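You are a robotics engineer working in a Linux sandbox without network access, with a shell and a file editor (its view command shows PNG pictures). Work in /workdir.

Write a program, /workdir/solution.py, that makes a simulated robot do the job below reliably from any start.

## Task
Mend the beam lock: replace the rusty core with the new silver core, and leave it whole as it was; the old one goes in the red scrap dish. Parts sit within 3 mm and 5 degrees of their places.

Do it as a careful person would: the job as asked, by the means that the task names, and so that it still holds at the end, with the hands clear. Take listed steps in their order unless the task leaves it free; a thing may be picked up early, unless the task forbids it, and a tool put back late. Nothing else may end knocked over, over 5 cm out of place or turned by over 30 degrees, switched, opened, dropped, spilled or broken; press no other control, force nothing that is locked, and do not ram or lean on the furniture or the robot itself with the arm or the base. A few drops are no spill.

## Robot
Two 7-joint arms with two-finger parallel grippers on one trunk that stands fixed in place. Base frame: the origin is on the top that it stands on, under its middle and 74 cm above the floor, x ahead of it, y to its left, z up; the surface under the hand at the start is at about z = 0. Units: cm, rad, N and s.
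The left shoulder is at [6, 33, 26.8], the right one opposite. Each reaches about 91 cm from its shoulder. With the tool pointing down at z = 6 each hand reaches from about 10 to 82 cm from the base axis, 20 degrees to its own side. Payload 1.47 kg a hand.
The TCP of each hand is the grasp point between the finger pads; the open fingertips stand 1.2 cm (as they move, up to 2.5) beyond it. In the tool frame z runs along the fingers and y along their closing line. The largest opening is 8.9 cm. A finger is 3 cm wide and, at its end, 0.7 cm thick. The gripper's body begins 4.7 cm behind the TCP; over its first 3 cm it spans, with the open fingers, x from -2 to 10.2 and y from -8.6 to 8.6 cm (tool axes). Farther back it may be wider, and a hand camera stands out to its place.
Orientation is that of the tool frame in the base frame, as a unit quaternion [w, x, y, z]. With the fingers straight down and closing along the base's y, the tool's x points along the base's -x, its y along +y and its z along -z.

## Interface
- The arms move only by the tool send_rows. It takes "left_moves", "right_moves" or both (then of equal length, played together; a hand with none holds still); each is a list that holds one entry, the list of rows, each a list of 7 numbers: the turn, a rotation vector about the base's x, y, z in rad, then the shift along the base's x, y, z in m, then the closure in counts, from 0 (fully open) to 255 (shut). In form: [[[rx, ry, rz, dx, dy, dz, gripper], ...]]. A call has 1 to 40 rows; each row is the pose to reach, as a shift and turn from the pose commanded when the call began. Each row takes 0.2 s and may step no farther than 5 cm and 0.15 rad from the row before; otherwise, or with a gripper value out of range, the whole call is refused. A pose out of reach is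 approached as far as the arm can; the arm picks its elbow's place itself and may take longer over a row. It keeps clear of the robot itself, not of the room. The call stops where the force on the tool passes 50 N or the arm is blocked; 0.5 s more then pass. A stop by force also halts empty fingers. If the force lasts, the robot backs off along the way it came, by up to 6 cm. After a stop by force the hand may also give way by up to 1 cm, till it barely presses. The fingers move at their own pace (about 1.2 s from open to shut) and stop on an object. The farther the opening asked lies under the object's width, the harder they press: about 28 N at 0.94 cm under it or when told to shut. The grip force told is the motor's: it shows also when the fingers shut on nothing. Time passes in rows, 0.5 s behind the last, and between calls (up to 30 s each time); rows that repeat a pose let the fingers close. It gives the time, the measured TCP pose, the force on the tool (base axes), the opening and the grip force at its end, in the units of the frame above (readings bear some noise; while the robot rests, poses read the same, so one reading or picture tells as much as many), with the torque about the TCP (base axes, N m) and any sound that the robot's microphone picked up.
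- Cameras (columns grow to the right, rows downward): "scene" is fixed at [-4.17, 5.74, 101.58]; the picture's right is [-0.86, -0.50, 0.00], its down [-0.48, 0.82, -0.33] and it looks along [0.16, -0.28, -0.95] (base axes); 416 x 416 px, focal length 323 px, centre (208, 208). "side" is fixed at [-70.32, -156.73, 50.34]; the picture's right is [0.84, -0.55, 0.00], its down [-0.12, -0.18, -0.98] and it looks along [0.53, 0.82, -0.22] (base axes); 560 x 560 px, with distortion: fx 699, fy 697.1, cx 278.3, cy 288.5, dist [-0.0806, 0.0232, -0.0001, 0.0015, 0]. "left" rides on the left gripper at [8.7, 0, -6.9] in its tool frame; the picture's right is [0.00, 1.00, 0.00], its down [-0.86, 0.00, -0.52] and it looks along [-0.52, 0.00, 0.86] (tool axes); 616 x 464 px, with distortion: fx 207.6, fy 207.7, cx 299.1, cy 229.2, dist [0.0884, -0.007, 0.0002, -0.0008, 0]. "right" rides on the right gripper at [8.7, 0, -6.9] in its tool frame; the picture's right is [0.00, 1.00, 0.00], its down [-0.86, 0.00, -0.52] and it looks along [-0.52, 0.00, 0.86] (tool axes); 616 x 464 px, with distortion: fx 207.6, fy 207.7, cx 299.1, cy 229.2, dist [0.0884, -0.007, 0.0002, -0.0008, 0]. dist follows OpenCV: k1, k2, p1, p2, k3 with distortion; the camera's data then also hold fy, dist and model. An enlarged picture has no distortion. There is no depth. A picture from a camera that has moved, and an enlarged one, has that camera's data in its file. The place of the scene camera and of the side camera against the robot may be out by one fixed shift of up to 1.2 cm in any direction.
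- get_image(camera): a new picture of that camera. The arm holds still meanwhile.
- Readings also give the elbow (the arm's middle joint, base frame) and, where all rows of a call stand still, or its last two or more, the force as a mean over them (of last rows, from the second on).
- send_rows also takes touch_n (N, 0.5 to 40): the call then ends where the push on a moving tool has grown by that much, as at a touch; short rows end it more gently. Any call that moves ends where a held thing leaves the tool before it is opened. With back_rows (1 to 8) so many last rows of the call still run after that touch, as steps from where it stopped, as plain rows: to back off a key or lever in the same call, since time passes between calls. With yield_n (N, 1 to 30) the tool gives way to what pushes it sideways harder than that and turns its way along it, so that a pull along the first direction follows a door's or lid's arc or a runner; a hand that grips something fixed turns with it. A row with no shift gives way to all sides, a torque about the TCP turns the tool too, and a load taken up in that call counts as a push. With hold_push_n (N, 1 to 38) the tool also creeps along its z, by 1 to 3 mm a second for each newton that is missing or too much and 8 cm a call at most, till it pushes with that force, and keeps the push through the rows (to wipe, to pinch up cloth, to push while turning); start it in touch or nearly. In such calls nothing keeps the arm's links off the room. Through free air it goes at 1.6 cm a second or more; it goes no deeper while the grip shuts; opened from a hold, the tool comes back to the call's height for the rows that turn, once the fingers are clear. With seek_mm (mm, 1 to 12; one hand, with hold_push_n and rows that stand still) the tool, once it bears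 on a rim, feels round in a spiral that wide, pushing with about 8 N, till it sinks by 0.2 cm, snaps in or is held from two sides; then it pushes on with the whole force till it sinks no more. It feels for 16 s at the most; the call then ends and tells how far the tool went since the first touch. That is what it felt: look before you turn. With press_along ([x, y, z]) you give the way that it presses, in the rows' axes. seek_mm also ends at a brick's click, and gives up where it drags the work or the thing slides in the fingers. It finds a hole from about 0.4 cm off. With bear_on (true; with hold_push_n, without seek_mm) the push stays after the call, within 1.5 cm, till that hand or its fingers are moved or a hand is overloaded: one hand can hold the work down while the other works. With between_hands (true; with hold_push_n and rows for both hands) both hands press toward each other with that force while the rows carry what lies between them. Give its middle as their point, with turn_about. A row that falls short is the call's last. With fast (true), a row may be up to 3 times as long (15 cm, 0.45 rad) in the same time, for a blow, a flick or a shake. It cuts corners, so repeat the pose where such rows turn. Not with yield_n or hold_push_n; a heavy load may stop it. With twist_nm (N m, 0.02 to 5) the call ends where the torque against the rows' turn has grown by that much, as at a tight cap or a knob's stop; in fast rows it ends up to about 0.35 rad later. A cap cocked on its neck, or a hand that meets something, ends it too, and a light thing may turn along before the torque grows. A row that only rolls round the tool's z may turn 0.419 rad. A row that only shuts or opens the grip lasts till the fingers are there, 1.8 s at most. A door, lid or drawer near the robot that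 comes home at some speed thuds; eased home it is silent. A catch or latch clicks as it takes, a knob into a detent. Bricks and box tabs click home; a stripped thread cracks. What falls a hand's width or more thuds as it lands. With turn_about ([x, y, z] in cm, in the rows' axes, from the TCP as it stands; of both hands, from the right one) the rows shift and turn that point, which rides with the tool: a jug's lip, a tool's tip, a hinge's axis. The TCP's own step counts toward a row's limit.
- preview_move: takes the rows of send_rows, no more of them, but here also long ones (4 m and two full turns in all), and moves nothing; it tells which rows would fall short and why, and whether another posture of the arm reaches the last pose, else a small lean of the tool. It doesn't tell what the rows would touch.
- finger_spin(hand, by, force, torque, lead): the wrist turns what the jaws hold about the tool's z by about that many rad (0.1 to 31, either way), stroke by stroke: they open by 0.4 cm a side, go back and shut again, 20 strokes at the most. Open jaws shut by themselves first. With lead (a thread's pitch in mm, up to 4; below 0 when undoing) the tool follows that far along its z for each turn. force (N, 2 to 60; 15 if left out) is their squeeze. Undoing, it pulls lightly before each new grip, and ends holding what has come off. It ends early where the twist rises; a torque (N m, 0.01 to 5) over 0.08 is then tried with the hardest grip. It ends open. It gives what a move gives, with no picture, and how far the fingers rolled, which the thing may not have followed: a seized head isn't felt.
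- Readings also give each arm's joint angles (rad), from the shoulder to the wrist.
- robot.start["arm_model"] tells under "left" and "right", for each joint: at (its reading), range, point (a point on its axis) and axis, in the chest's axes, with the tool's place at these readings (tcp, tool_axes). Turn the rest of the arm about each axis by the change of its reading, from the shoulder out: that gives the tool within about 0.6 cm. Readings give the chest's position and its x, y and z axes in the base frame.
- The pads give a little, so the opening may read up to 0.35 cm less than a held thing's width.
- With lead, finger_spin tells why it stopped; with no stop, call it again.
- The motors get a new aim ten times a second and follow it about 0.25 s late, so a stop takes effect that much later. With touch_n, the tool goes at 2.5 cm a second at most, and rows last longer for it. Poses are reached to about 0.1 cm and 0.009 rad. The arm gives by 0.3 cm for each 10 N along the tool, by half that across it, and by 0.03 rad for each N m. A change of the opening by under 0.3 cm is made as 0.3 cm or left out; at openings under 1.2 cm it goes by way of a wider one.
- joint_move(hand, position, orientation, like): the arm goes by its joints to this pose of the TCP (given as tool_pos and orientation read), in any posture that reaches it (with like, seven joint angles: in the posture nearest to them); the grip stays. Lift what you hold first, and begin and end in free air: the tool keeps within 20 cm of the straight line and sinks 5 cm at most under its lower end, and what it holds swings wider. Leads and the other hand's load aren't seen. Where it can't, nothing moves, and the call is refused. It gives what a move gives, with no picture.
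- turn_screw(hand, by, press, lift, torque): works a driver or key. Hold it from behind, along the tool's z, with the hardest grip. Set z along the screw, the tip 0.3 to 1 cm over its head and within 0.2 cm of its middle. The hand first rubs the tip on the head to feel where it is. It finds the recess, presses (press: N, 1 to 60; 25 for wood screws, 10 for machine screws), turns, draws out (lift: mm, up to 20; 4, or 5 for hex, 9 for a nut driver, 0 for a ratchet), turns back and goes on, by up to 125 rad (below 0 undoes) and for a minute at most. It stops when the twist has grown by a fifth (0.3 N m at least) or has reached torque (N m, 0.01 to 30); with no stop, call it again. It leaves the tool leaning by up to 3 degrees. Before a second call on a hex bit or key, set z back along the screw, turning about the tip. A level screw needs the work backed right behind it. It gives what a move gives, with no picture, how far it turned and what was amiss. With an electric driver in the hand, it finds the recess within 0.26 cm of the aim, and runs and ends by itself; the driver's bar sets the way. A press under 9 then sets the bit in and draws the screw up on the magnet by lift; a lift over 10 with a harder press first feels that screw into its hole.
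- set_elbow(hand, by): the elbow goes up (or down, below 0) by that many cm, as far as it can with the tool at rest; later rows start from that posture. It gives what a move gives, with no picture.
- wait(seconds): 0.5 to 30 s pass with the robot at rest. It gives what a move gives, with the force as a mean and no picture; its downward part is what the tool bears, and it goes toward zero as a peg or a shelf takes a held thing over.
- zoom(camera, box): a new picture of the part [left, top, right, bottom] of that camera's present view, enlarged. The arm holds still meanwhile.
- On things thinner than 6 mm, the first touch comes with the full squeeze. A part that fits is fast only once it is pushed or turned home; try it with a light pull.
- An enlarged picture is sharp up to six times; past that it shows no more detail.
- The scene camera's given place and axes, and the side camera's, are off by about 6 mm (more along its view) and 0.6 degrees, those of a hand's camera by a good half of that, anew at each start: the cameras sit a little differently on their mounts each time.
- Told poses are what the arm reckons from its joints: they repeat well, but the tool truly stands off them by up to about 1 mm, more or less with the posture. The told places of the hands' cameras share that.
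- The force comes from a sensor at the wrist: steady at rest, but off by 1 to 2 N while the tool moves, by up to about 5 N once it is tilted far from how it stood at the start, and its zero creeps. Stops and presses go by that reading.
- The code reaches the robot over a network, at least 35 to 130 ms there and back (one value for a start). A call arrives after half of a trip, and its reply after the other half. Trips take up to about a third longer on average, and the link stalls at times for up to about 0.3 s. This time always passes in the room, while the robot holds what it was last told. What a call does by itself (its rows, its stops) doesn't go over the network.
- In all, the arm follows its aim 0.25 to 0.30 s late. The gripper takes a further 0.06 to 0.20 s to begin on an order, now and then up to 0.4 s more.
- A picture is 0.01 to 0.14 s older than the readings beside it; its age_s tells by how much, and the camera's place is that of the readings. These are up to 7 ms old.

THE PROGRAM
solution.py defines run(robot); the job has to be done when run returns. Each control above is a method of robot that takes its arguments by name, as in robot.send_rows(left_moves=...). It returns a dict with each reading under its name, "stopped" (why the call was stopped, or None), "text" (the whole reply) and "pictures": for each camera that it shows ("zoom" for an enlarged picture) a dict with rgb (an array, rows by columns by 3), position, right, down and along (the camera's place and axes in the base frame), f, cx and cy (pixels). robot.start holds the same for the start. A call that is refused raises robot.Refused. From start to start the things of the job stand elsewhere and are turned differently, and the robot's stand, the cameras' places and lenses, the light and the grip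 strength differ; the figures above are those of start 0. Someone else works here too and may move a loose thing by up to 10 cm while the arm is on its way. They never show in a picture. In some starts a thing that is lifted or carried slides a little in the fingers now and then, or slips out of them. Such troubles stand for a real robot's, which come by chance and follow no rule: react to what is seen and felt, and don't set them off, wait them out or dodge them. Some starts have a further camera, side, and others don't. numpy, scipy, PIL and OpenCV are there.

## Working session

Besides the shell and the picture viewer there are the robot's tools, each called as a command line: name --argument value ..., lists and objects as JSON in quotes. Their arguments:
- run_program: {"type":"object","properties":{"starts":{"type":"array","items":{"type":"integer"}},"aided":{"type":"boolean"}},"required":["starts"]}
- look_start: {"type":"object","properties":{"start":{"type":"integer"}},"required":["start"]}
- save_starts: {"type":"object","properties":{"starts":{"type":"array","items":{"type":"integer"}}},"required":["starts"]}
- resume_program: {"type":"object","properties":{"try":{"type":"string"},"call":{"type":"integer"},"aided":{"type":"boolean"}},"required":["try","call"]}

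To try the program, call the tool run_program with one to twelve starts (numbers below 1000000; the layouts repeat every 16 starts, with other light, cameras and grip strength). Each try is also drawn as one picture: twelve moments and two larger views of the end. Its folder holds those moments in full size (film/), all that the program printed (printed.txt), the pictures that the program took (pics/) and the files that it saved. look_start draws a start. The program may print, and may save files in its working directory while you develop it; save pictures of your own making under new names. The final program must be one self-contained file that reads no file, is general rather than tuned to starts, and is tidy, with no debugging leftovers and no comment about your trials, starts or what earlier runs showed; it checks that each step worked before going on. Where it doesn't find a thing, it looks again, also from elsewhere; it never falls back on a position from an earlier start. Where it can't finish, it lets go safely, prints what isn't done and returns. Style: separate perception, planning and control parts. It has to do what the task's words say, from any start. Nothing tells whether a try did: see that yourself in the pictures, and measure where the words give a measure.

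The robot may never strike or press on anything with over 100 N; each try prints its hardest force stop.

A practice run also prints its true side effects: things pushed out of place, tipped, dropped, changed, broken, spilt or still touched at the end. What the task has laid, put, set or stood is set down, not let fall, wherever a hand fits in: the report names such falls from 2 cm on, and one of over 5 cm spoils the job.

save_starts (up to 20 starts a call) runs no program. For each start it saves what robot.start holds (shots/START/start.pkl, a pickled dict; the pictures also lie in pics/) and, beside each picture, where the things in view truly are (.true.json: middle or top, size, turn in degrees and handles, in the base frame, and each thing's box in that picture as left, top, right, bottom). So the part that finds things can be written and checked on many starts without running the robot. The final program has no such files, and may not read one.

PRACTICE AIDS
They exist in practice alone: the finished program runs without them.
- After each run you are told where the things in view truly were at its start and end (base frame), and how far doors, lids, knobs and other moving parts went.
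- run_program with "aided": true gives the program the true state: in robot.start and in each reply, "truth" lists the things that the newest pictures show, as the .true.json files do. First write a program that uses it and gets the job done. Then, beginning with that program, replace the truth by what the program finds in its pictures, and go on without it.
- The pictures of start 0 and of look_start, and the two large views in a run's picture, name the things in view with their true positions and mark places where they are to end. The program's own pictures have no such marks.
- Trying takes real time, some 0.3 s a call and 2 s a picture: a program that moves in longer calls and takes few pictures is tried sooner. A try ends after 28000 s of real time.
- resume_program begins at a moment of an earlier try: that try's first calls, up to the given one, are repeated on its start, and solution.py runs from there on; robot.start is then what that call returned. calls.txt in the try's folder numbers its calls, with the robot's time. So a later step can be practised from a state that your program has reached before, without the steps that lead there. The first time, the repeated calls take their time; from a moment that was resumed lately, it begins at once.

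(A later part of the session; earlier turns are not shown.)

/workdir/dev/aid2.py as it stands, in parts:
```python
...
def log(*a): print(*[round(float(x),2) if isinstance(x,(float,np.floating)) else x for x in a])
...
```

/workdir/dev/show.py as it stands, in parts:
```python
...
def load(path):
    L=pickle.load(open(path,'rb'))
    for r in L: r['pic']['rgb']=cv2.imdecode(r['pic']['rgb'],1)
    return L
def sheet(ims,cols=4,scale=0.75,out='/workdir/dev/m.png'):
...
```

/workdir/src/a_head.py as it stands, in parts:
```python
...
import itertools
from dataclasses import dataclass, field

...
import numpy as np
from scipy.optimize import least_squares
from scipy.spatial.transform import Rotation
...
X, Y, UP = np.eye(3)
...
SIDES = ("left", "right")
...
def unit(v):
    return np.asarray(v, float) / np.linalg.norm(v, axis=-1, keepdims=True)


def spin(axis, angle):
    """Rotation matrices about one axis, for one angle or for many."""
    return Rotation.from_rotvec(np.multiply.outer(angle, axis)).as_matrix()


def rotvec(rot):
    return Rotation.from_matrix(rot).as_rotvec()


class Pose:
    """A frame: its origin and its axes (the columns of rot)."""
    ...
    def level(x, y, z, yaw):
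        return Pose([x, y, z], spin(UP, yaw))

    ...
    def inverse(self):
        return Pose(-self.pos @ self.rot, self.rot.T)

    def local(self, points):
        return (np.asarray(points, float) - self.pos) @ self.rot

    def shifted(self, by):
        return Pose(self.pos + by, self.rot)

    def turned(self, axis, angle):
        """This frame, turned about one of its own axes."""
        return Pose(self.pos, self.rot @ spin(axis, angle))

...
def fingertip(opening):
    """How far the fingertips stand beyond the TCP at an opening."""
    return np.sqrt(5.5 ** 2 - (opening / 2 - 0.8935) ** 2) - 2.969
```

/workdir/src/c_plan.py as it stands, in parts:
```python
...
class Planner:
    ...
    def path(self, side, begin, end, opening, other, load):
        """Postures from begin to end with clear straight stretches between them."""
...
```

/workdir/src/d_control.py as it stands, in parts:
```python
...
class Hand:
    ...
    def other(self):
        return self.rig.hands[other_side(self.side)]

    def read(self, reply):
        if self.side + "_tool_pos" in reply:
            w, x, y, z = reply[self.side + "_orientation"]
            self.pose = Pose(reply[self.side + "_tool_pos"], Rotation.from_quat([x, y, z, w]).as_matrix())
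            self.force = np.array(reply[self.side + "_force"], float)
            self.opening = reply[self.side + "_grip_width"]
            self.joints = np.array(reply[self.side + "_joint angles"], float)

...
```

View /workdir/dev/m.png

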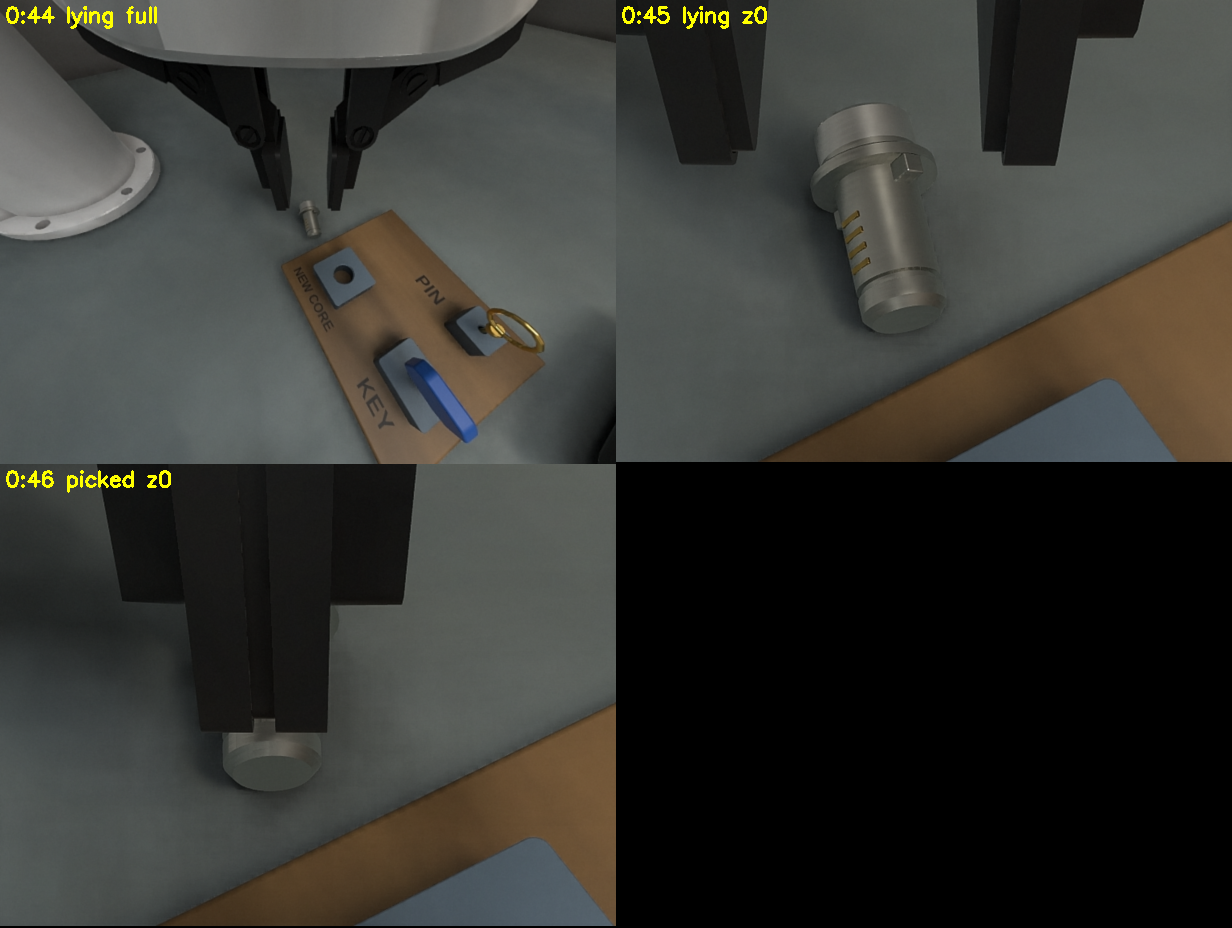

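```bash
cd /workdir; python - <<'E'
import sys; sys.path.insert(0,'/workdir/dev')
from show import *
L=load('runs/017_start0/log.pkl')
print([(i,r['tag']) for i,r in enumerate(L) if 'fing' not in r['tag']])
sheet([(f"{i} {r['tag']}",r['pic']['rgb']) for i,r in enumerate(L) if r['tag'] in('take blue key z0','put blue key z0','put blue key z1','take retaining plate z0','put retaining plate z1','take rusty core z0','put rusty core z1','put ring pin z1','done ring pin z0')],3,1)
E
```

```text
[(0, 'survey full'), (1, 'survey full'), (8, 'survey full'), (9, 'survey full'), (16, 'take blue key full'), (17, 'take blue key z0'), (18, 'put blue key full'), (19, 'put blue key z0'), (20, 'put blue key z1'), (21, 'near blue key z0'), (22, 'done blue key z0'), (23, 'take ring pin full'), (24, 'take ring pin z0'), (25, 'put ring pin full'), (26, 'put ring pin z0'), (27, 'put ring pin z1'), (28, 'near ring pin z0'), (29, 'done ring pin z0'), (30, 'take retaining plate full'), (31, 'take retaining plate z0'), (32, 'put retaining plate full'), (33, 'put retaining plate z0'), (34, 'put retaining plate z1'), (35, 'near retaining plate z0'), (36, 'done retaining plate z0'), (37, 'take rusty core full'), (38, 'take rusty core z0'), (39, 'put rusty core full'), (40, 'put rusty core z0'), (41, 'put rusty core z1'), (42, 'near rusty core z0'), (43, 'done rusty core z0'), (44, 'lying full'), (45, 'lying z0'), (46, 'picked z0')]
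```

View /workdir/dev/m.png

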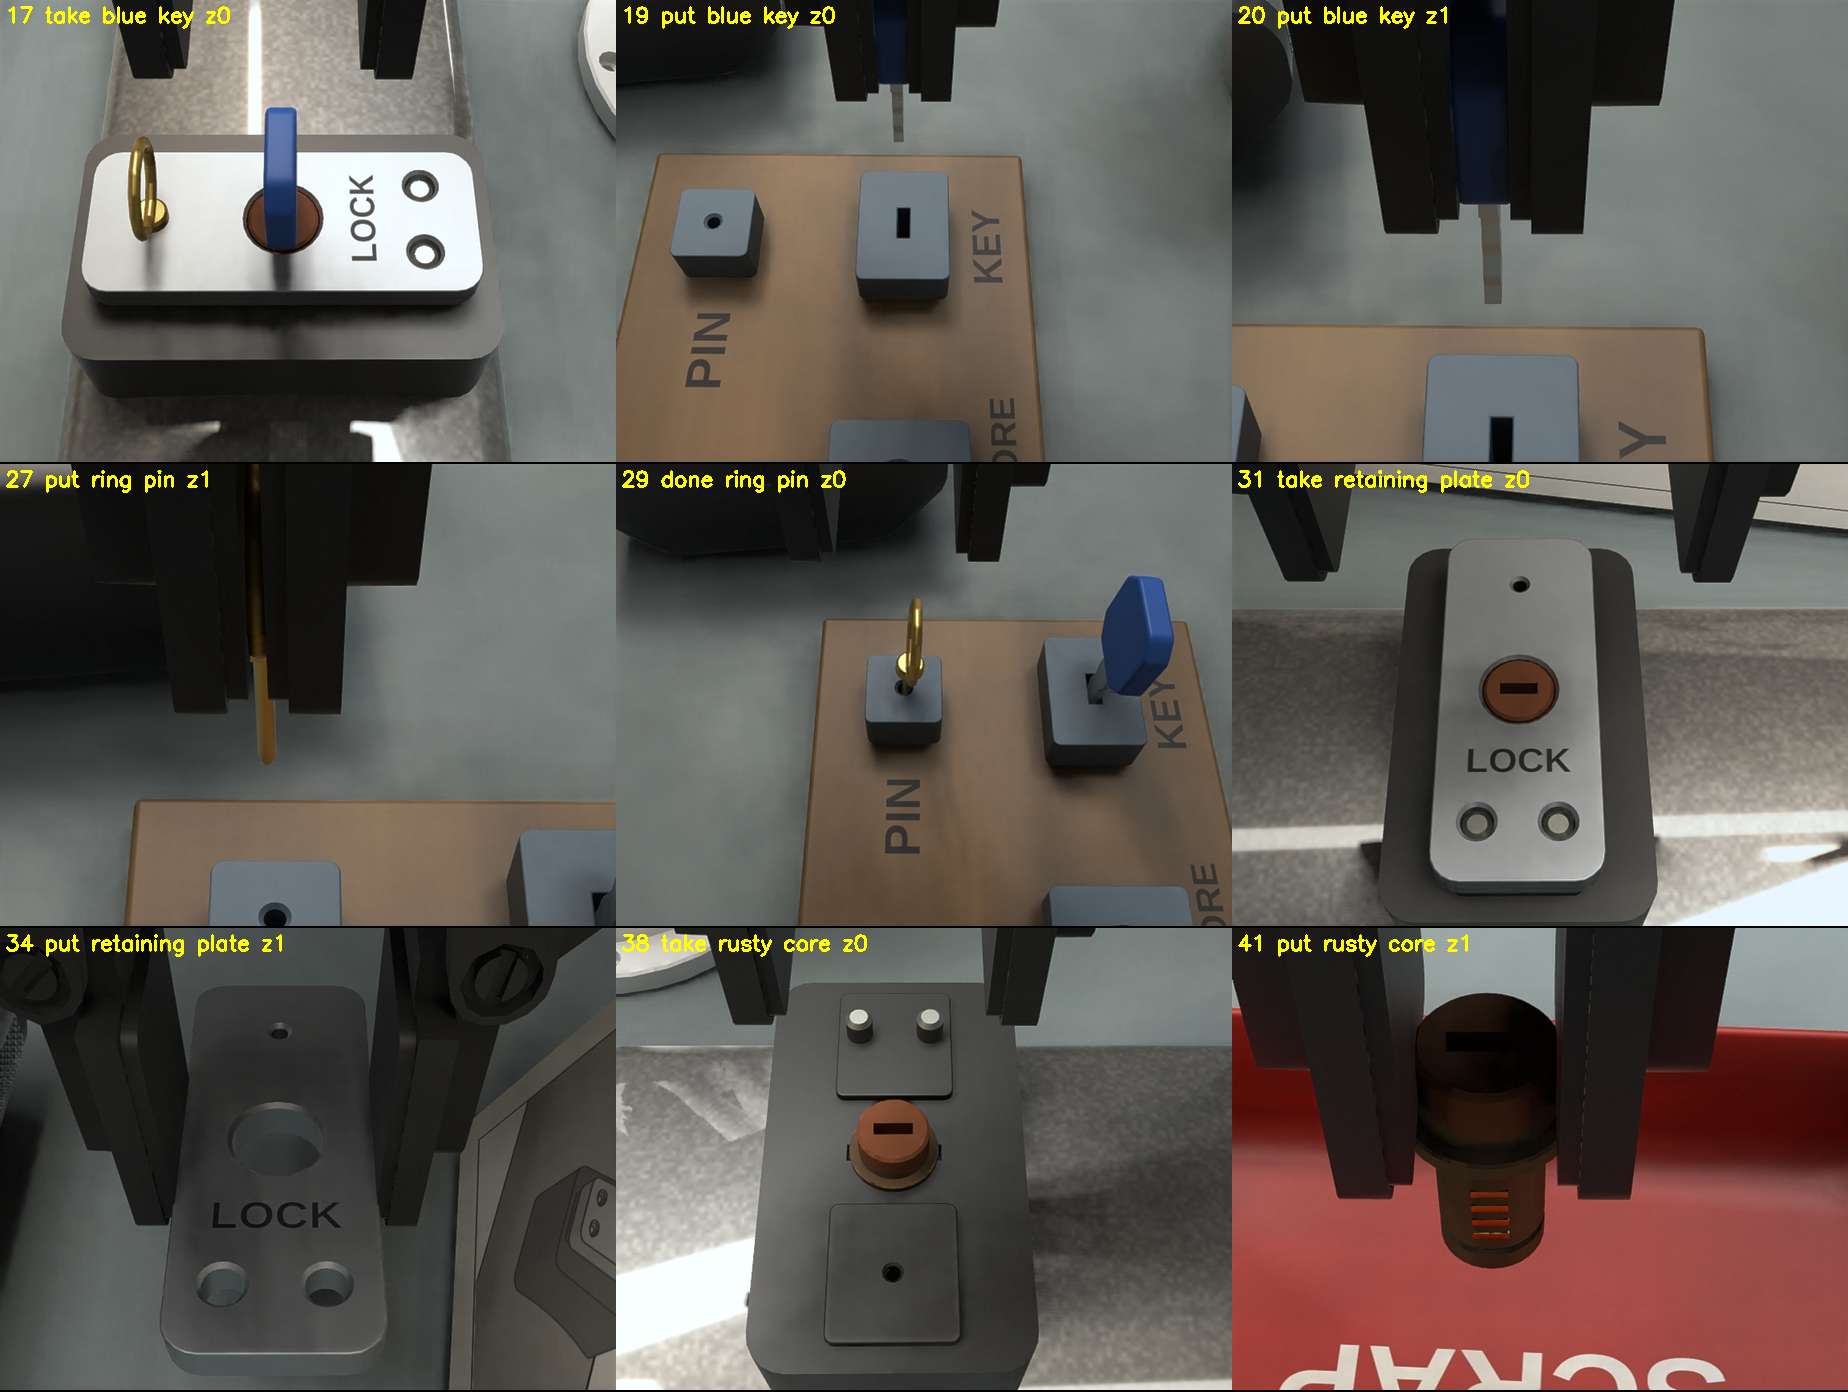

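```bash
cd /workdir; python - <<'E'
import sys; sys.path.insert(0,'/workdir/dev')
from show import *
np.set_printoptions(precision=5,suppress=True)
from scipy.spatial.transform import Rotation as R
L=load('runs/017_start0/log.pkl')
for i in (0,17,31,38,45):
    r=L[i]; p=r['pic']; C=np.c_[p['right'],p['down'],p['along']]
    print(r['side'],(np.array(p['position'])-r['pos'])@r['rot'],R.from_matrix(r['rot'].T@C).as_rotvec(),p['rgb'].shape,p['f'],p['cx'],p['cy'],[k for k in p if k!='rgb'] if i in(0,17) else '')
for n in (0,3,9):
    s=pickle.load(open(f'shots/{n}/start.pkl','rb'))
    for side in('left','right'):
        p=s['pictures'][side]; w,x,y,z=s[side+'_orientation']; Rt=R.from_quat([x,y,z,w]).as_matrix()
        print(n,(np.array(p['position'])-s[side+'_tool_pos'])@Rt,R.from_matrix(Rt.T@np.c_[p['right'],p['down'],p['along']]).as_rotvec(),p['f'],p['cx'],p['cy'],p['dist'])
E
cat > src/b1_shapes.py <<'E'


# =============================================================================
# Perception: shapes and their edges in a picture
# =============================================================================

def circle(radius, z, x=0.0, y=0.0):
    angles = np.arange(24) * np.pi / 12
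    return np.c_[x + radius * np.cos(angles), y + radius * np.sin(angles), np.full(24, z)]


def oblong(half_x, half_y, corner, z, x=0.0, y=0.0):
    """A level rectangle with rounded corners."""
    quarter, step = np.divmod(np.arange(20), 5)
    angles = (quarter + step / 4) * np.pi / 2
    signs = np.array([[1, 1], [-1, 1], [-1, -1], [1, -1]])[quarter]
    flat = signs * [half_x - corner, half_y - corner] + corner * np.c_[np.cos(angles), np.sin(angles)]
    return np.c_[flat + [x, y], np.full(20, z)]


def prism(top, bottom):
    """The solid under a level contour, down to a height."""
    return np.vstack([top, top * [1, 1, 0] + bottom * UP])


def cuboid(xs, ys, zs):
    return np.array(list(itertools.product(xs, ys, zs)), float)


@dataclass
class Shape:
    """Points along the edges of convex solids and along marks on them, and the solids' faces."""
    points: np.ndarray
    tangents: np.ndarray
    normals: np.ndarray     # of the two faces that meet at each point
    sharp: np.ndarray       # whether the edge shows also where it is no outline
    hulls: list

    @staticmethod
    def of(solids=(), rims=(), lines=(), spacing=0.1):
        """Solids are given by their corners, rims as level contours, lines as (from, to, facing)."""
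        edges, hulls = [(a, b, facing, facing) for a, b, facing in lines], []
        for rim in rims:
            edges += [(a, b, UP, UP) for a, b in zip(rim, np.roll(rim, 1, 0))]
        for corners in solids:
            hull = ConvexHull(corners)
            hulls.append(np.unique(hull.equations.round(5), axis=0))
            for face, k in itertools.product(range(len(hull.simplices)), range(3)):
                one, two = hull.equations[face, :3], hull.equations[hull.neighbors[face, k], :3]
                if face < hull.neighbors[face, k] and one @ two < 0.9999:
                    edges.append((*corners[np.delete(hull.simplices[face], k)], one, two))
        a, b, one, two = np.array(edges, float).swapaxes(0, 1)
        lengths = np.linalg.norm(b - a, axis=1)
        along = np.arange(spacing / 2, lengths.sum(), spacing)
        edge = np.searchsorted(np.cumsum(lengths), along)
        tangents = unit(b[edge] - a[edge])
        cosine = (one * two).sum(1)[edge]
        return Shape(b[edge] - tangents * (np.cumsum(lengths)[edge] - along)[:, None], tangents,
                     np.stack([one, two], 1)[edge], (cosine < 0.8) | (cosine > 0.9999), hulls)

    def at(self, pose):
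        hulls = [np.c_[faces[:, :3] @ pose.rot.T, faces[:, 3] - faces[:, :3] @ (pose.pos @ pose.rot)]
                 for faces in self.hulls]
        return Shape(pose(self.points), self.tangents @ pose.rot.T, self.normals @ pose.rot.T, self.sharp, hulls)

    def __add__(self, other):
        return Shape(np.vstack([self.points, other.points]), np.vstack([self.tangents, other.tangents]),
                     np.vstack([self.normals, other.normals]), np.r_[self.sharp, other.sharp],
                     self.hulls + other.hulls)


def hidden(points, eye, hulls):
    """Which points lie in or behind some convex solids, seen from an eye."""
    covered = np.zeros(len(points), bool)
    for faces in hulls:
        inside = -(points @ faces[:, :3].T + faces[:, 3] + 0.02)
        outward = (eye - points) @ faces[:, :3].T + 1e-9
        enters = np.where(outward < 0, inside / outward, 0).max(1, initial=0)
        covered |= enters < np.where(outward > 0, inside / outward, 1).min(1, initial=1)
    return covered


class View:
    """A picture without distortion, its camera's pose, and the solids that may block its sight."""

    EDGE = 0.03     # a step in the log of the brightness, per pixel, that makes a clear edge

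    def __init__(self, picture, camera, blockers=()):
        self.rgb, self.camera, self.blockers = picture["rgb"], camera, list(blockers)
        self.focal, self.centre = picture["f"], np.array([picture["cx"], picture["cy"]])
        self.size = np.array(self.rgb.shape[1::-1])
        self.levels = np.log(cv2.GaussianBlur(self.rgb.astype(np.float32), (0, 0), 0.9) + 18)

    def project(self, points):
        seen = self.camera.local(points)
        return seen[..., :2] / np.maximum(seen[..., 2:], 0.1) * self.focal + self.centre

    def scale(self, point):
        """Pixels to the cm at a point."""
        return self.focal / max(self.camera.local(point)[2], 1)

    def shows(self, points, blockers=None):
        pixels = self.project(points)
        inside = np.all((pixels > 3) & (pixels < self.size - 4), axis=1)
        inside[inside] = ~hidden(points[inside], self.camera.pos, self.blockers if blockers is None else blockers)
        return inside

    def colours(self, points, blur):
        """The picture's colour around each point."""
        column, row = np.clip(self.project(points).round().astype(int), 0, self.size - 1).T
        return cv2.GaussianBlur(self.rgb.astype(np.float32), (0, 0), blur)[row, column] + 4

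    def edges(self, shape, most, sliding=False):
        """The points of a shape's edges that the picture should show, and their directions."""
        facing = (shape.normals * (self.camera.pos - shape.points)[:, None]).sum(2) > 0
        keep = np.flatnonzero((facing[:, 0] != facing[:, 1]) | (shape.sharp & facing[:, 0]))
        keep = keep[::1 + len(keep) // (4 * most)]
        if sliding:
            keep = keep[~hidden(shape.points[keep], self.camera.pos, shape.hulls)]
        else:
            keep = keep[self.shows(shape.points[keep], shape.hulls + self.blockers)]
        keep = keep[np.linspace(0, len(keep) - 1, min(most, len(keep))).astype(int)]
        return shape.points[keep], shape.tangents[keep]

    def across(self, points, tangents):
        """The directions in the picture that are square to some edges."""
        along = self.project(points + 1e-3 * tangents) - self.project(points)
        return unit(along[..., ::-1] * [1, -1] + 1e-12)

    def edge_maps(self, shrink):
        """For eight directions: how clear an edge lies near each pixel of the shrunk picture."""
        small = cv2.resize(self.levels, None, fx=1 / shrink, fy=1 / shrink, interpolation=cv2.INTER_AREA)
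        dx, dy = (cv2.Sobel(small, cv2.CV_32F, 1 - k, k, scale=1 / 8) for k in (0, 1))
        slopes = [np.linalg.norm(dx * np.cos(a) + dy * np.sin(a), axis=2) / 3 ** 0.5 for a in np.arange(8) * np.pi / 8]
        maps = []
        for k in range(8):
            clear = np.maximum(slopes[k] - 1.5 * slopes[k - 4], 0)
            clear /= clear + self.EDGE
            maps.append(np.pad((clear + cv2.dilate(clear, np.ones((3, 3)))) / 2, 1, constant_values=0.2))
        return np.array(maps)

    def nearest_edges(self, pixels, across, reach):
        """Looks square to each expected edge. Gives the offset of the likeliest one and its clearness."""
        offsets = np.arange(-np.ceil(2 * reach) - 2, np.ceil(2 * reach) + 3)
        grid = (pixels[:, None, None] + offsets[:, None, None] * across[:, None, None]
                + np.arange(-2, 3)[:, None] * (across[:, ::-1] * [1, -1])[:, None, None])
        grid = grid.reshape(len(pixels), -1, 2).astype(np.float32)
        profile = cv2.remap(self.levels, grid, None, cv2.INTER_LINEAR, borderMode=cv2.BORDER_REPLICATE)
        profile = profile.reshape(len(pixels), len(offsets), 5, 3).mean(2)
        slope = np.linalg.norm(profile[:, 2:] - profile[:, :-2], axis=2) / (2 * 3 ** 0.5)
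        before, middle, after = slope[:, :-2], slope[:, 1:-1], slope[:, 2:]
        peaks = offsets[2:-2] + 0.5 * (before - after) / np.minimum(before - 2 * middle + after, -1e-9)
        clear = np.where((middle >= before) & (middle > after), middle ** 2 / (middle ** 2 + (self.EDGE / 2) ** 2), 0)
        best = (clear * np.exp(-0.5 * (peaks / reach) ** 2)).argmax(1)
        rows = np.arange(len(pixels))
        return np.clip(peaks[rows, best], offsets[0], offsets[-1]), clear[rows, best]


def nudged(pose, pivot, change):
    """A pose after a shift and a turn, both given in a pivot's frame."""
    return pivot @ Pose(change[:3], Rotation.from_rotvec(change[3:]).as_matrix()) @ pivot.inverse() @ pose


def search(view, shape, guesses, shifts, step, count):
    """Slides some guesses of a shape's pose by many shifts. Gives the best few that differ, with scores."""
    middle = shape.points.mean(0)
    shrink = max(1.0, 0.5 * step * view.scale(guesses[0](middle) + shifts.mean(0)))
    maps = view.edge_maps(shrink)
    _, height, width = maps.shape
    # Shifts are taken in patches, within which the shape shows the same edges.
    patch = np.unique(np.round(shifts / (0.3 * np.linalg.norm(guesses[0].pos - view.camera.pos))),
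                      axis=0, return_inverse=True)[1].ravel()
    found = []
    for guess, k in itertools.product(guesses, range(patch.max() + 1)):
        some = shifts[patch == k]
        points, tangents = view.edges(shape.at(guess.shifted(some.mean(0))), 120, sliding=np.ptp(shifts) > 5)
        if len(points) < 12:
            continue
        across = view.across(points, tangents)
        direction = np.round(np.arctan2(across[:, 1], across[:, 0]) * 8 / np.pi).astype(int) % 8
        x, y, z = (view.camera.local(points - some.mean(0)).T[:, None].astype(np.float32)
                   + (some @ view.camera.rot).T[:, :, None].astype(np.float32))
        zoom, (left, top) = np.float32(view.focal / shrink) / np.maximum(z, 0.1), (view.centre + 0.5) / shrink + 1
        column = np.clip(x * zoom + np.float32(left), 0, width - 1).astype(np.int32)
        row = np.clip(y * zoom + np.float32(top), 0, height - 1).astype(np.int32)
        scores = maps.ravel()[(direction * height + row) * width + column].mean(1)
        found.append((scores.max(), guess.shifted(some[scores.argmax()])))
    best = []
    for score, pose in sorted(found, key=lambda entry: -entry[0]):
        if all(np.abs(pose(shape.points[::25]) - old(shape.points[::25])).max() > 4 * step for _, old in best):
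            best.append((score, pose))
            if len(best) == count:
                break
    return best


def fit(sights, guess, pivot, doubts, reach, start=None):
    """Moves a pose until the edges of its shapes meet those in their views, given as (view, shape).

    Doubts tell how far the guess may be off along and about the pivot's axes; reach is how far the
    start may be off, in cm. Gives the pose and the share of its edges that the pictures bear out."""
    doubts = np.array(doubts, float)
    off = pivot.inverse() @ (start or guess) @ guess.inverse() @ pivot
    change, support = np.r_[off.pos, rotvec(off.rot)], 0
    for share in (1, 0.7, 0.5, 0.35, 0.25, 0.15, 0.1, 0, 0):
        pose, rows, misses, weights, borne = nudged(guess, pivot, change), [], [], [], []
        for view, shape in sights:
            points, tangents = view.edges(shape.at(pose), 400)
            if len(points) < 8:
                continue
            pixels, across = view.project(points), view.across(points, tangents)
            width = max(share * reach * view.scale(points.mean(0)), 1.3)
            miss, clear = view.nearest_edges(pixels, across, width)
            moved = [view.project(nudged(guess, pivot, change + 1e-4 * axis)(pose.local(points))) for axis in np.eye(6)]
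            rows.append(((np.array(moved) - pixels) * across).sum(2).T * doubts / 1e-4 / (0.5 * width))
            misses.append(miss / (0.5 * width))
            weights.append(clear * min(1, 50 / len(points)))
            borne.append(clear * np.exp(-0.5 * (miss / 1.5) ** 2))
        if not rows:
            return guess, 0.0
        rows, misses, weights = np.vstack(rows), np.concatenate(misses), np.concatenate(weights)
        support, stride = np.concatenate(borne).mean(), np.zeros(6)
        for _ in range(4):
            trusted = rows.T * weights / (1 + (misses - rows @ stride) ** 2 / 2)
            stride = np.linalg.solve(trusted @ rows + np.eye(6), trusted @ misses - change / (doubts + 1e-9))
        change = change + stride * doubts
    return nudged(guess, pivot, change), support


def grid(reach, step, axes=(X, Y)):
    """Shifts along two axes, out to a reach."""
    line = step * np.arange(-np.ceil(reach / step), np.ceil(reach / step) + 1)
    return np.array(list(itertools.product(line, line))) @ np.array(axes)
E
cat > src/b2_models.py <<'E'


# =============================================================================
# Perception: what the things look like
# =============================================================================

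def upright(contour, half_thickness):
    """A slab that stands in the x-z plane, from its contour there."""
    return np.array([[x, y, z] for x, z in contour for y in (-half_thickness, half_thickness)])


BEAM_SHAPE = Shape.of([prism(oblong(19.8, 5.45, 0.8, 3.6), 1.0)], spacing=0.6)

HOUSING_SHAPE = Shape.of(
    [prism(oblong(3.2, 4.8, 0.9, 7.5), 4.6)]
    + [prism(oblong(1.3, 1.4, 0.2, 7.7, y=y), 7.5) for y in (-2.8, 2.8)]
    + [np.vstack([prism(circle(0.3, 8.25, x, -3), 7.7), circle(0.2, 8.35, x, -3)]) for x in (-0.8, 0.8)],
    [circle(0.22, 7.7, y=2.8), circle(0.72, 7.5)])

PLATE_SHAPE = Shape.of(
    [prism(oblong(1.7, 4.2, 0.6, 0.8), 0)],
    [circle(0.88, 0.8), circle(0.22, 0.8, y=2.8), circle(0.42, 0.8, -0.8, -3), circle(0.42, 0.8, 0.8, -3)])

CORE_SHAPE = Shape.of(
    [np.vstack([circle(0.5, 0), prism(circle(0.6, 2.2), 0.1)]), prism(circle(0.95, 2.4), 2.2),
     prism(circle(0.75, 3.2), 2.4)] + [cuboid((0.55 * s, 0.92 * s), (-0.16, 0.16), (1.85, 2.2)) for s in (-1, 1)],
    [oblong(0.45, 0.13, 0.01, 3.2)], spacing=0.06)

KEY_SHAPE = Shape.of(
    [upright([(s * x, z) for s in (-1, 1) for x, z in ((0.6, 2.9), (1.2, 3.5), (1.2, 4.7), (0.6, 5.3))], 0.3),
     upright([(s * x, z) for s in (-1, 1) for x, z in ((0.2, 0), (0.4, 0.3), (0.4, 2.9))], 0.11)], spacing=0.06)

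PIN_SHAPE = Shape.of(
    [np.vstack([circle(0.07, 0), prism(circle(0.15, 2.3), 0.15)]), prism(circle(0.35, 2.5), 2.3),
     upright(circle(1.05, 0, y=3.6)[:, :2], 0.12)], spacing=0.06)

STAND_BLOCKS = [(1.6, 1.2, 2.3, 3.4, -2.0), (1.0, 1.0, 2.3, 3.4, 3.0), (1.6, 1.6, 2.1, -3.2, -2.0)]

STAND_SHAPE = (
    Shape.of([prism(oblong(6.5, 5.5, 0.1, 0.9), 0)], spacing=0.3)
    + Shape.of([prism(oblong(a, b, 0.2, top, x, y), 0.9) for a, b, top, x, y in STAND_BLOCKS],
               [oblong(0.48, 0.18, 0.01, 2.3, 3.4, -2), circle(0.27, 2.3, 3.4, 3), circle(0.7, 2.1, -3.2, -2)]))

DISH_SHAPE = Shape.of([prism(oblong(6.5, 5.0, 1.0, 3.0), 0)], spacing=0.3)

# The leaflet's sheet, leaning back from its lower edge.
SHEET = Pose(rot=spin(X, -0.47))
LEAFLET_SHAPE = Shape.of([SHEET(cuboid((-21, 21), (0, 0.1), (0, 29.7)))], spacing=0.6)


def finger_lines(opening):
    """Edges of the two fingers that stand out against the background, in the tool frame."""
    tip, lines = fingertip(opening), []
    for s in (-1, 1):
        inner, outer = s * opening / 2, s * (opening / 2 + 0.694)
        lines += [([-1.437, inner, tip - 2.7], [-1.437, inner, tip - 0.5], X),
                  ([-1.1, inner, tip - 0.189], [1.1, inner, tip - 0.189], X),
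                  ([1.62, outer, tip - 0.9], [1.62, outer, tip - 0.35], X),
                  ([1.57, outer - s * 0.12, tip - 0.255], [1.57, outer - s * 0.38, tip - 0.255], X)]
    return Shape.of(lines=lines, spacing=0.05)


def gripper_shape(opening):
    """Solids that cover the gripper, in the tool frame."""
    half, tip, solids = opening / 2, fingertip(opening), [cuboid((-2.5, 3.2), (-5, 5), (-14, -4.2))]
    for s in (-1, 1):
        solids += [cuboid((-1.55, 1.7), (s * (half - 0.03), s * (half + 0.8)), (tip - 5.5, tip - 0.15)),
                   np.vstack([cuboid((-1.6, 1.7), (s * (half + 0.2), s * (half + 1.8)), [tip - 2.2]),
                              cuboid((-1.9, 1.9), (s * 1.0, s * (4.5 + 0.6 * half)), [-5])])]
    return Shape.of(solids, spacing=50)
E
sed -i 's/^from scipy.optimize import least_squares/from scipy.spatial import ConvexHull/; s/from dataclasses import dataclass, field/from dataclasses import dataclass/' src/a_head.py
```

```text
right [ 8.69395 -0.05737 -7.01263] [-0.42589 -0.42759  1.52697] (464, 616, 3) 207.6 299.1 229.2 ['position', 'right', 'down', 'along', 'f', 'cx', 'cy', 'fy', 'dist', 'model', 'age_s']
right [ 8.6085  -0.02343 -7.02823] [-0.42622 -0.42499  1.52766] (462, 616, 3) 870.3 308.1 283.3 ['position', 'right', 'down', 'along', 'f', 'cx', 'cy', 'age_s']
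right [ 8.66228 -0.04989 -7.01321] [-0.42509 -0.42594  1.52769] (462, 616, 3) 812.3 306.1 241.2 
right [ 8.66341  0.06204 -7.02809] [-0.42669 -0.42453  1.5275 ] (462, 616, 3) 855.0 312.0 266.1 
right [ 8.70632 -0.04857 -7.01428] [-0.42529 -0.42575  1.5261 ] (462, 616, 3) 1235.0 314.2 155.7 
0 [ 8.67  0.1  -6.76] [-0.42564 -0.42722  1.52691] 207.6 299.1 229.2 [ 0.0884 -0.007   0.0002 -0.0008  0.    ]
0 [ 8.67 -0.05 -7.03] [-0.42479 -0.42628  1.52735] 207.6 299.1 229.2 [ 0.0884 -0.007   0.0002 -0.0008  0.    ]
3 [ 8.63638  0.06    -6.81729] [-0.4247  -0.42626  1.52792] 207.6 299.1 229.2 [ 0.0884 -0.007   0.0002 -0.0008  0.    ]
3 [ 8.7  -0.03 -6.98] [-0.42682 -0.42649  1.52777] 207.6 299.1 229.2 [ 0.0884 -0.007   0.0002 -0.0008  0.    ]
9 [ 8.60646  0.      -6.77723] [-0.42474 -0.42557  1.52903] 207.6 299.1 229.2 [ 0.0884 -0.007   0.0002 -0.0008  0.    ]
9 [ 8.72 -0.04 -7.  ] [-0.42627 -0.42504  1.52941] 207.6 299.1 229.2 [ 0.0884 -0.007   0.0002 -0.0008  0.    ]
```

```bash
cd /workdir; cat > dev/pv.py <<'E'
import sys,time; sys.path.insert(0,'/workdir/dev')
from show import *
for f in('a_head','b1_shapes','b2_models'): exec(open(f'/workdir/src/{f}.py').read())
np.set_printoptions(precision=3,suppress=True,linewidth=170)
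MOUNT=Pose([8.67,0,-6.9],spin(Y,-np.radians(31.16))@spin(UP,np.pi/2))
def axes(p): return Rotation.from_matrix(np.c_[p['right'],p['down'],p['along']]).as_matrix()
def tool(r): return Pose(r['pos'],axes(r['pic'])@MOUNT.rot.T)
def flat(p):
    if 'dist' not in p: return p
    K=np.array([[p['f'],0,p['cx']],[0,p['fy'],p['cy']],[0,0,1]]); K2=K.copy(); K2[1,1]=p['f']
    return dict(p,rgb=cv2.undistort(p['rgb'],K,np.array(p['dist']),None,K2))
def calib(L,side,show=None):
    S=[(View(r['pic'],MOUNT),finger_lines(r['opening'])) for r in L if r['tag'].startswith('finger') and r['side']==side]
    pose,sup=fit(S,Pose(),MOUNT,[.3,.3,.3,.008,.008,.008],0.4)
    if show is not None: show+= [(f'{side} {sup:.2f}',draw(v,s.at(pose))) for v,s in S]
    return pose.inverse()@MOUNT,sup
def view(r,M,block=()):
    t=tool(r); return View(flat(r['pic']),t@M,gripper_shape(r['opening']).at(t).hulls+gripper_shape(r['other'][2]).at(Pose(*r['other'][:2])).hulls+list(block))
def draw(v,shape,im=None,col=(255,0,0)):
    im=v.rgb.copy() if im is None else im
    for x in v.project(v.edges(shape,3000)[0]): im[int(round(x[1])),int(round(x[0]))]=col
    return im
def truth(r,name):
    return next((t for t in r['truth'] if t['name']==name),None)
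def lev(t,z=0): return Pose.level(*t['centre'][:2],z,np.radians(t['yaw']))
def err(p,q): return np.r_[p.pos-q.pos,np.degrees(rotvec(p.rot@q.rot.T))]
E
python - <<'E'
import sys; sys.path.insert(0,'/workdir/dev')
from pv import *
L=load('runs/017_start0/log.pkl'); print(L[17]['pic']['right'],L[17]['pic']['position'],L[17]['pos'],Rotation.from_matrix(L[17]['rot']).as_quat(), rotvec(MOUNT.rot))
ims=[]; M={}
for s in SIDES:
    t=time.time(); M[s],sup=calib(L,s,ims); print(s,M[s].pos-MOUNT.pos,np.degrees(rotvec(MOUNT.rot.T@M[s].rot)),sup,time.time()-t)
sheet(ims[:6],3,0.75)
E
```

```text
[ 0.998 -0.067 -0.001] [ 23.84 -15.15  24.77] [ 23.27 -23.73  17.73] [ 0.731  0.683  0.    -0.001] [-0.426 -0.426  1.528]
left [-0.168  0.209 -0.086] [-0.004  0.319  0.423] 0.8934713411060194 0.13948369026184082
right [-0.417 -0.06   0.556] [-0.725 -0.129  0.855] 0.2571469248186146 0.12633776664733887
```

View /workdir/dev/m.png

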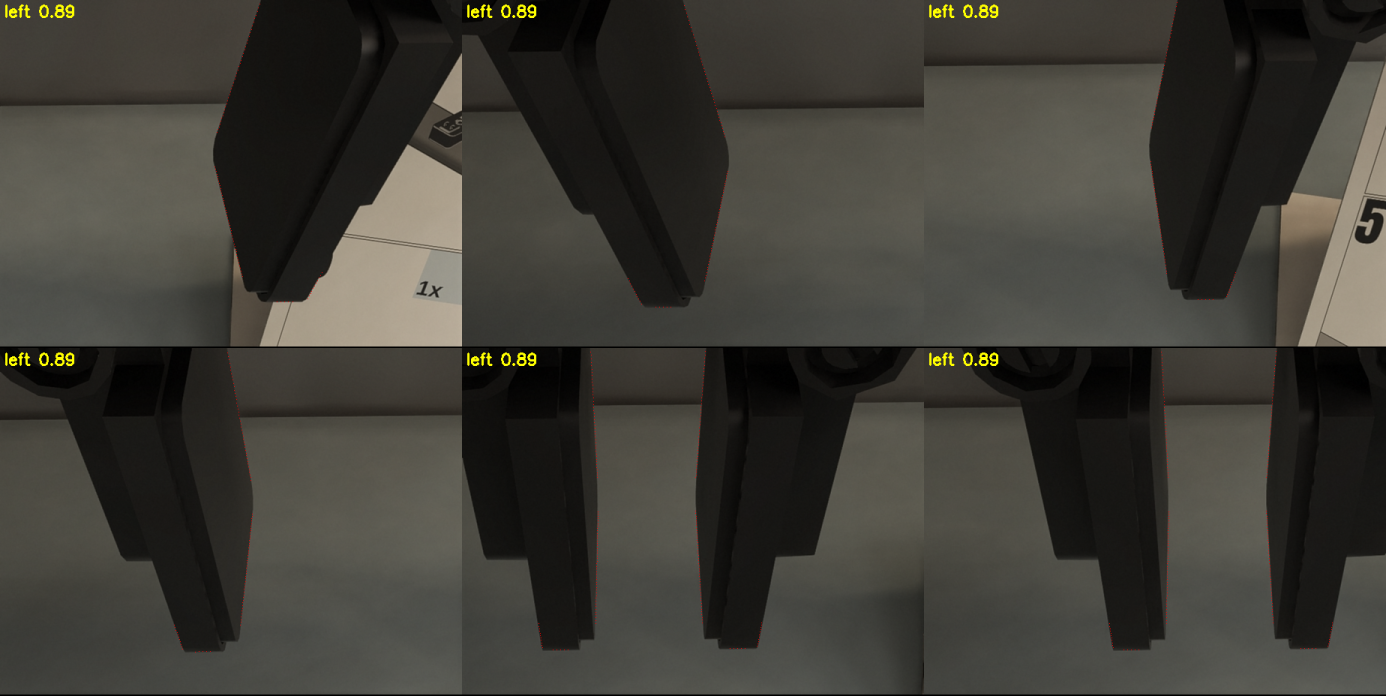

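```bash
cd /workdir; python - <<'E'
s=open('dev/pv.py').read()
s=s.replace("""    pose,sup=fit(S,Pose(),MOUNT,[.3,.3,.3,.008,.008,.008],0.4)
""","""    starts=search(*S[-1],[Pose()],grid(0.9,0.06,MOUNT.rot.T[:2]),0.06,1)
    pose,sup=fit(S,Pose(),MOUNT,[.3,.3,.3,.008,.008,.008],0.2,starts[0][1])
""")
open('dev/pv.py','w').write(s)
E
cat > dev/t1.py <<'E'
from pv import *
L=load(f'/workdir/runs/{sys.argv[1]}/log.pkl')
ims=[]; M={}
for s in SIDES:
    t=time.time(); M[s],sup=calib(L,s); print(s,M[s].pos-MOUNT.pos,np.degrees(rotvec(MOUNT.rot.T@M[s].rot)),sup,time.time()-t)
seat=dict(key=KEY_SHAPE.at(Pose([0,0,6.15])),pin=PIN_SHAPE.at(Pose([0,2.8,6.2])),plate=PLATE_SHAPE.at(Pose([0,0,7.7])),core=CORE_SHAPE.at(Pose([0,0,5.3])))
def lockshape(*n):
    s=HOUSING_SHAPE
    for k in n: s=s+seat[k]
    return s
J={'take blue key z0':('carrier beam',lockshape(*seat)),'take ring pin z0':('carrier beam',lockshape('pin','plate','core')),'take retaining plate z0':('carrier beam',lockshape('plate','core')),'take rusty core z0':('carrier beam',lockshape('core')),
 'put blue key z0':('core stand',STAND_SHAPE),'put ring pin z0':('core stand',STAND_SHAPE),'done retaining plate z0':('retaining plate',PLATE_SHAPE),'done rusty core z0':('red scrap dish',DISH_SHAPE),'put blue key full':('carrier beam',BEAM_SHAPE+HOUSING_SHAPE)}
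for r in L:
    if r['tag'] in J:
        n,shape=J[r['tag']]; tr=lev(truth(r,n)); v=view(r,M[r['side']]); t=time.time()
        g=tr.shifted([.4,-.3,0]).turned(UP,.03)
        c=search(v,shape,[g.turned(UP,a) for a in np.radians(np.arange(-6,7,2))],grid(1,.1),.1,1)
        p,sup=fit([(v,shape)],c[0][1],c[0][1],[.3,.3,0,0,0,.05],.2)
        p2,sup2=fit([(v,shape)],p,p,[.3,.3,.3,0,0,.05],.1)
        print(r['tag'],round(c[0][0],2),err(p,tr)[[0,1,5]],round(sup,2),'free z',err(p2,tr)[[0,1,2,5]],round(sup2,2),round(time.time()-t,2)); ims.append((r['tag'],draw(v,shape.at(p))))
sheet(ims,3,1)
E
cd dev; python t1.py 017_start0
```

```text
left [-0.167  0.209 -0.086] [-0.005  0.32   0.423] 0.8933817604052087 0.11505341529846191
right [ 0.113 -0.419 -0.381] [ 0.613 -0.249 -0.123] 0.8681928198233592 0.10555410385131836
take blue key z0 0.6 [-0.019  0.016  0.442] 0.56 free z [-0.018 -0.046 -0.149  0.417] 0.6 0.22
put blue key full 0.55 [ 0.007 -1.432  0.132] 0.65 free z [-0.012 -1.392  0.04   0.189] 0.66 0.18
put blue key z0 0.74 [-0.034  0.071 -0.104] 0.82 free z [-0.034  0.045 -0.068 -0.083] 0.86 0.09
take ring pin z0 0.59 [-0.037  0.022  0.398] 0.61 free z [-0.044 -0.022 -0.087  0.395] 0.62 0.2
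put ring pin z0 0.68 [-0.039  0.071 -0.032] 0.79 free z [-0.048  0.052 -0.056 -0.059] 0.81 0.09
take retaining plate z0 0.56 [-0.034 -0.025  0.359] 0.64 free z [-0.01  -0.025 -0.064  0.361] 0.66 0.16
done retaining plate z0 0.64 [-0.014  0.054  0.4  ] 0.73 free z [-0.004  0.118 -0.166  0.467] 0.77 0.08
take rusty core z0 0.59 [-0.01   0.005  0.067] 0.59 free z [-0.051  0.006 -0.096 -0.047] 0.6 0.18
done rusty core z0 0.69 [-0.102  0.011  0.335] 0.59 free z [-0.134 -0.007 -0.137  0.28 ] 0.72 0.06
```

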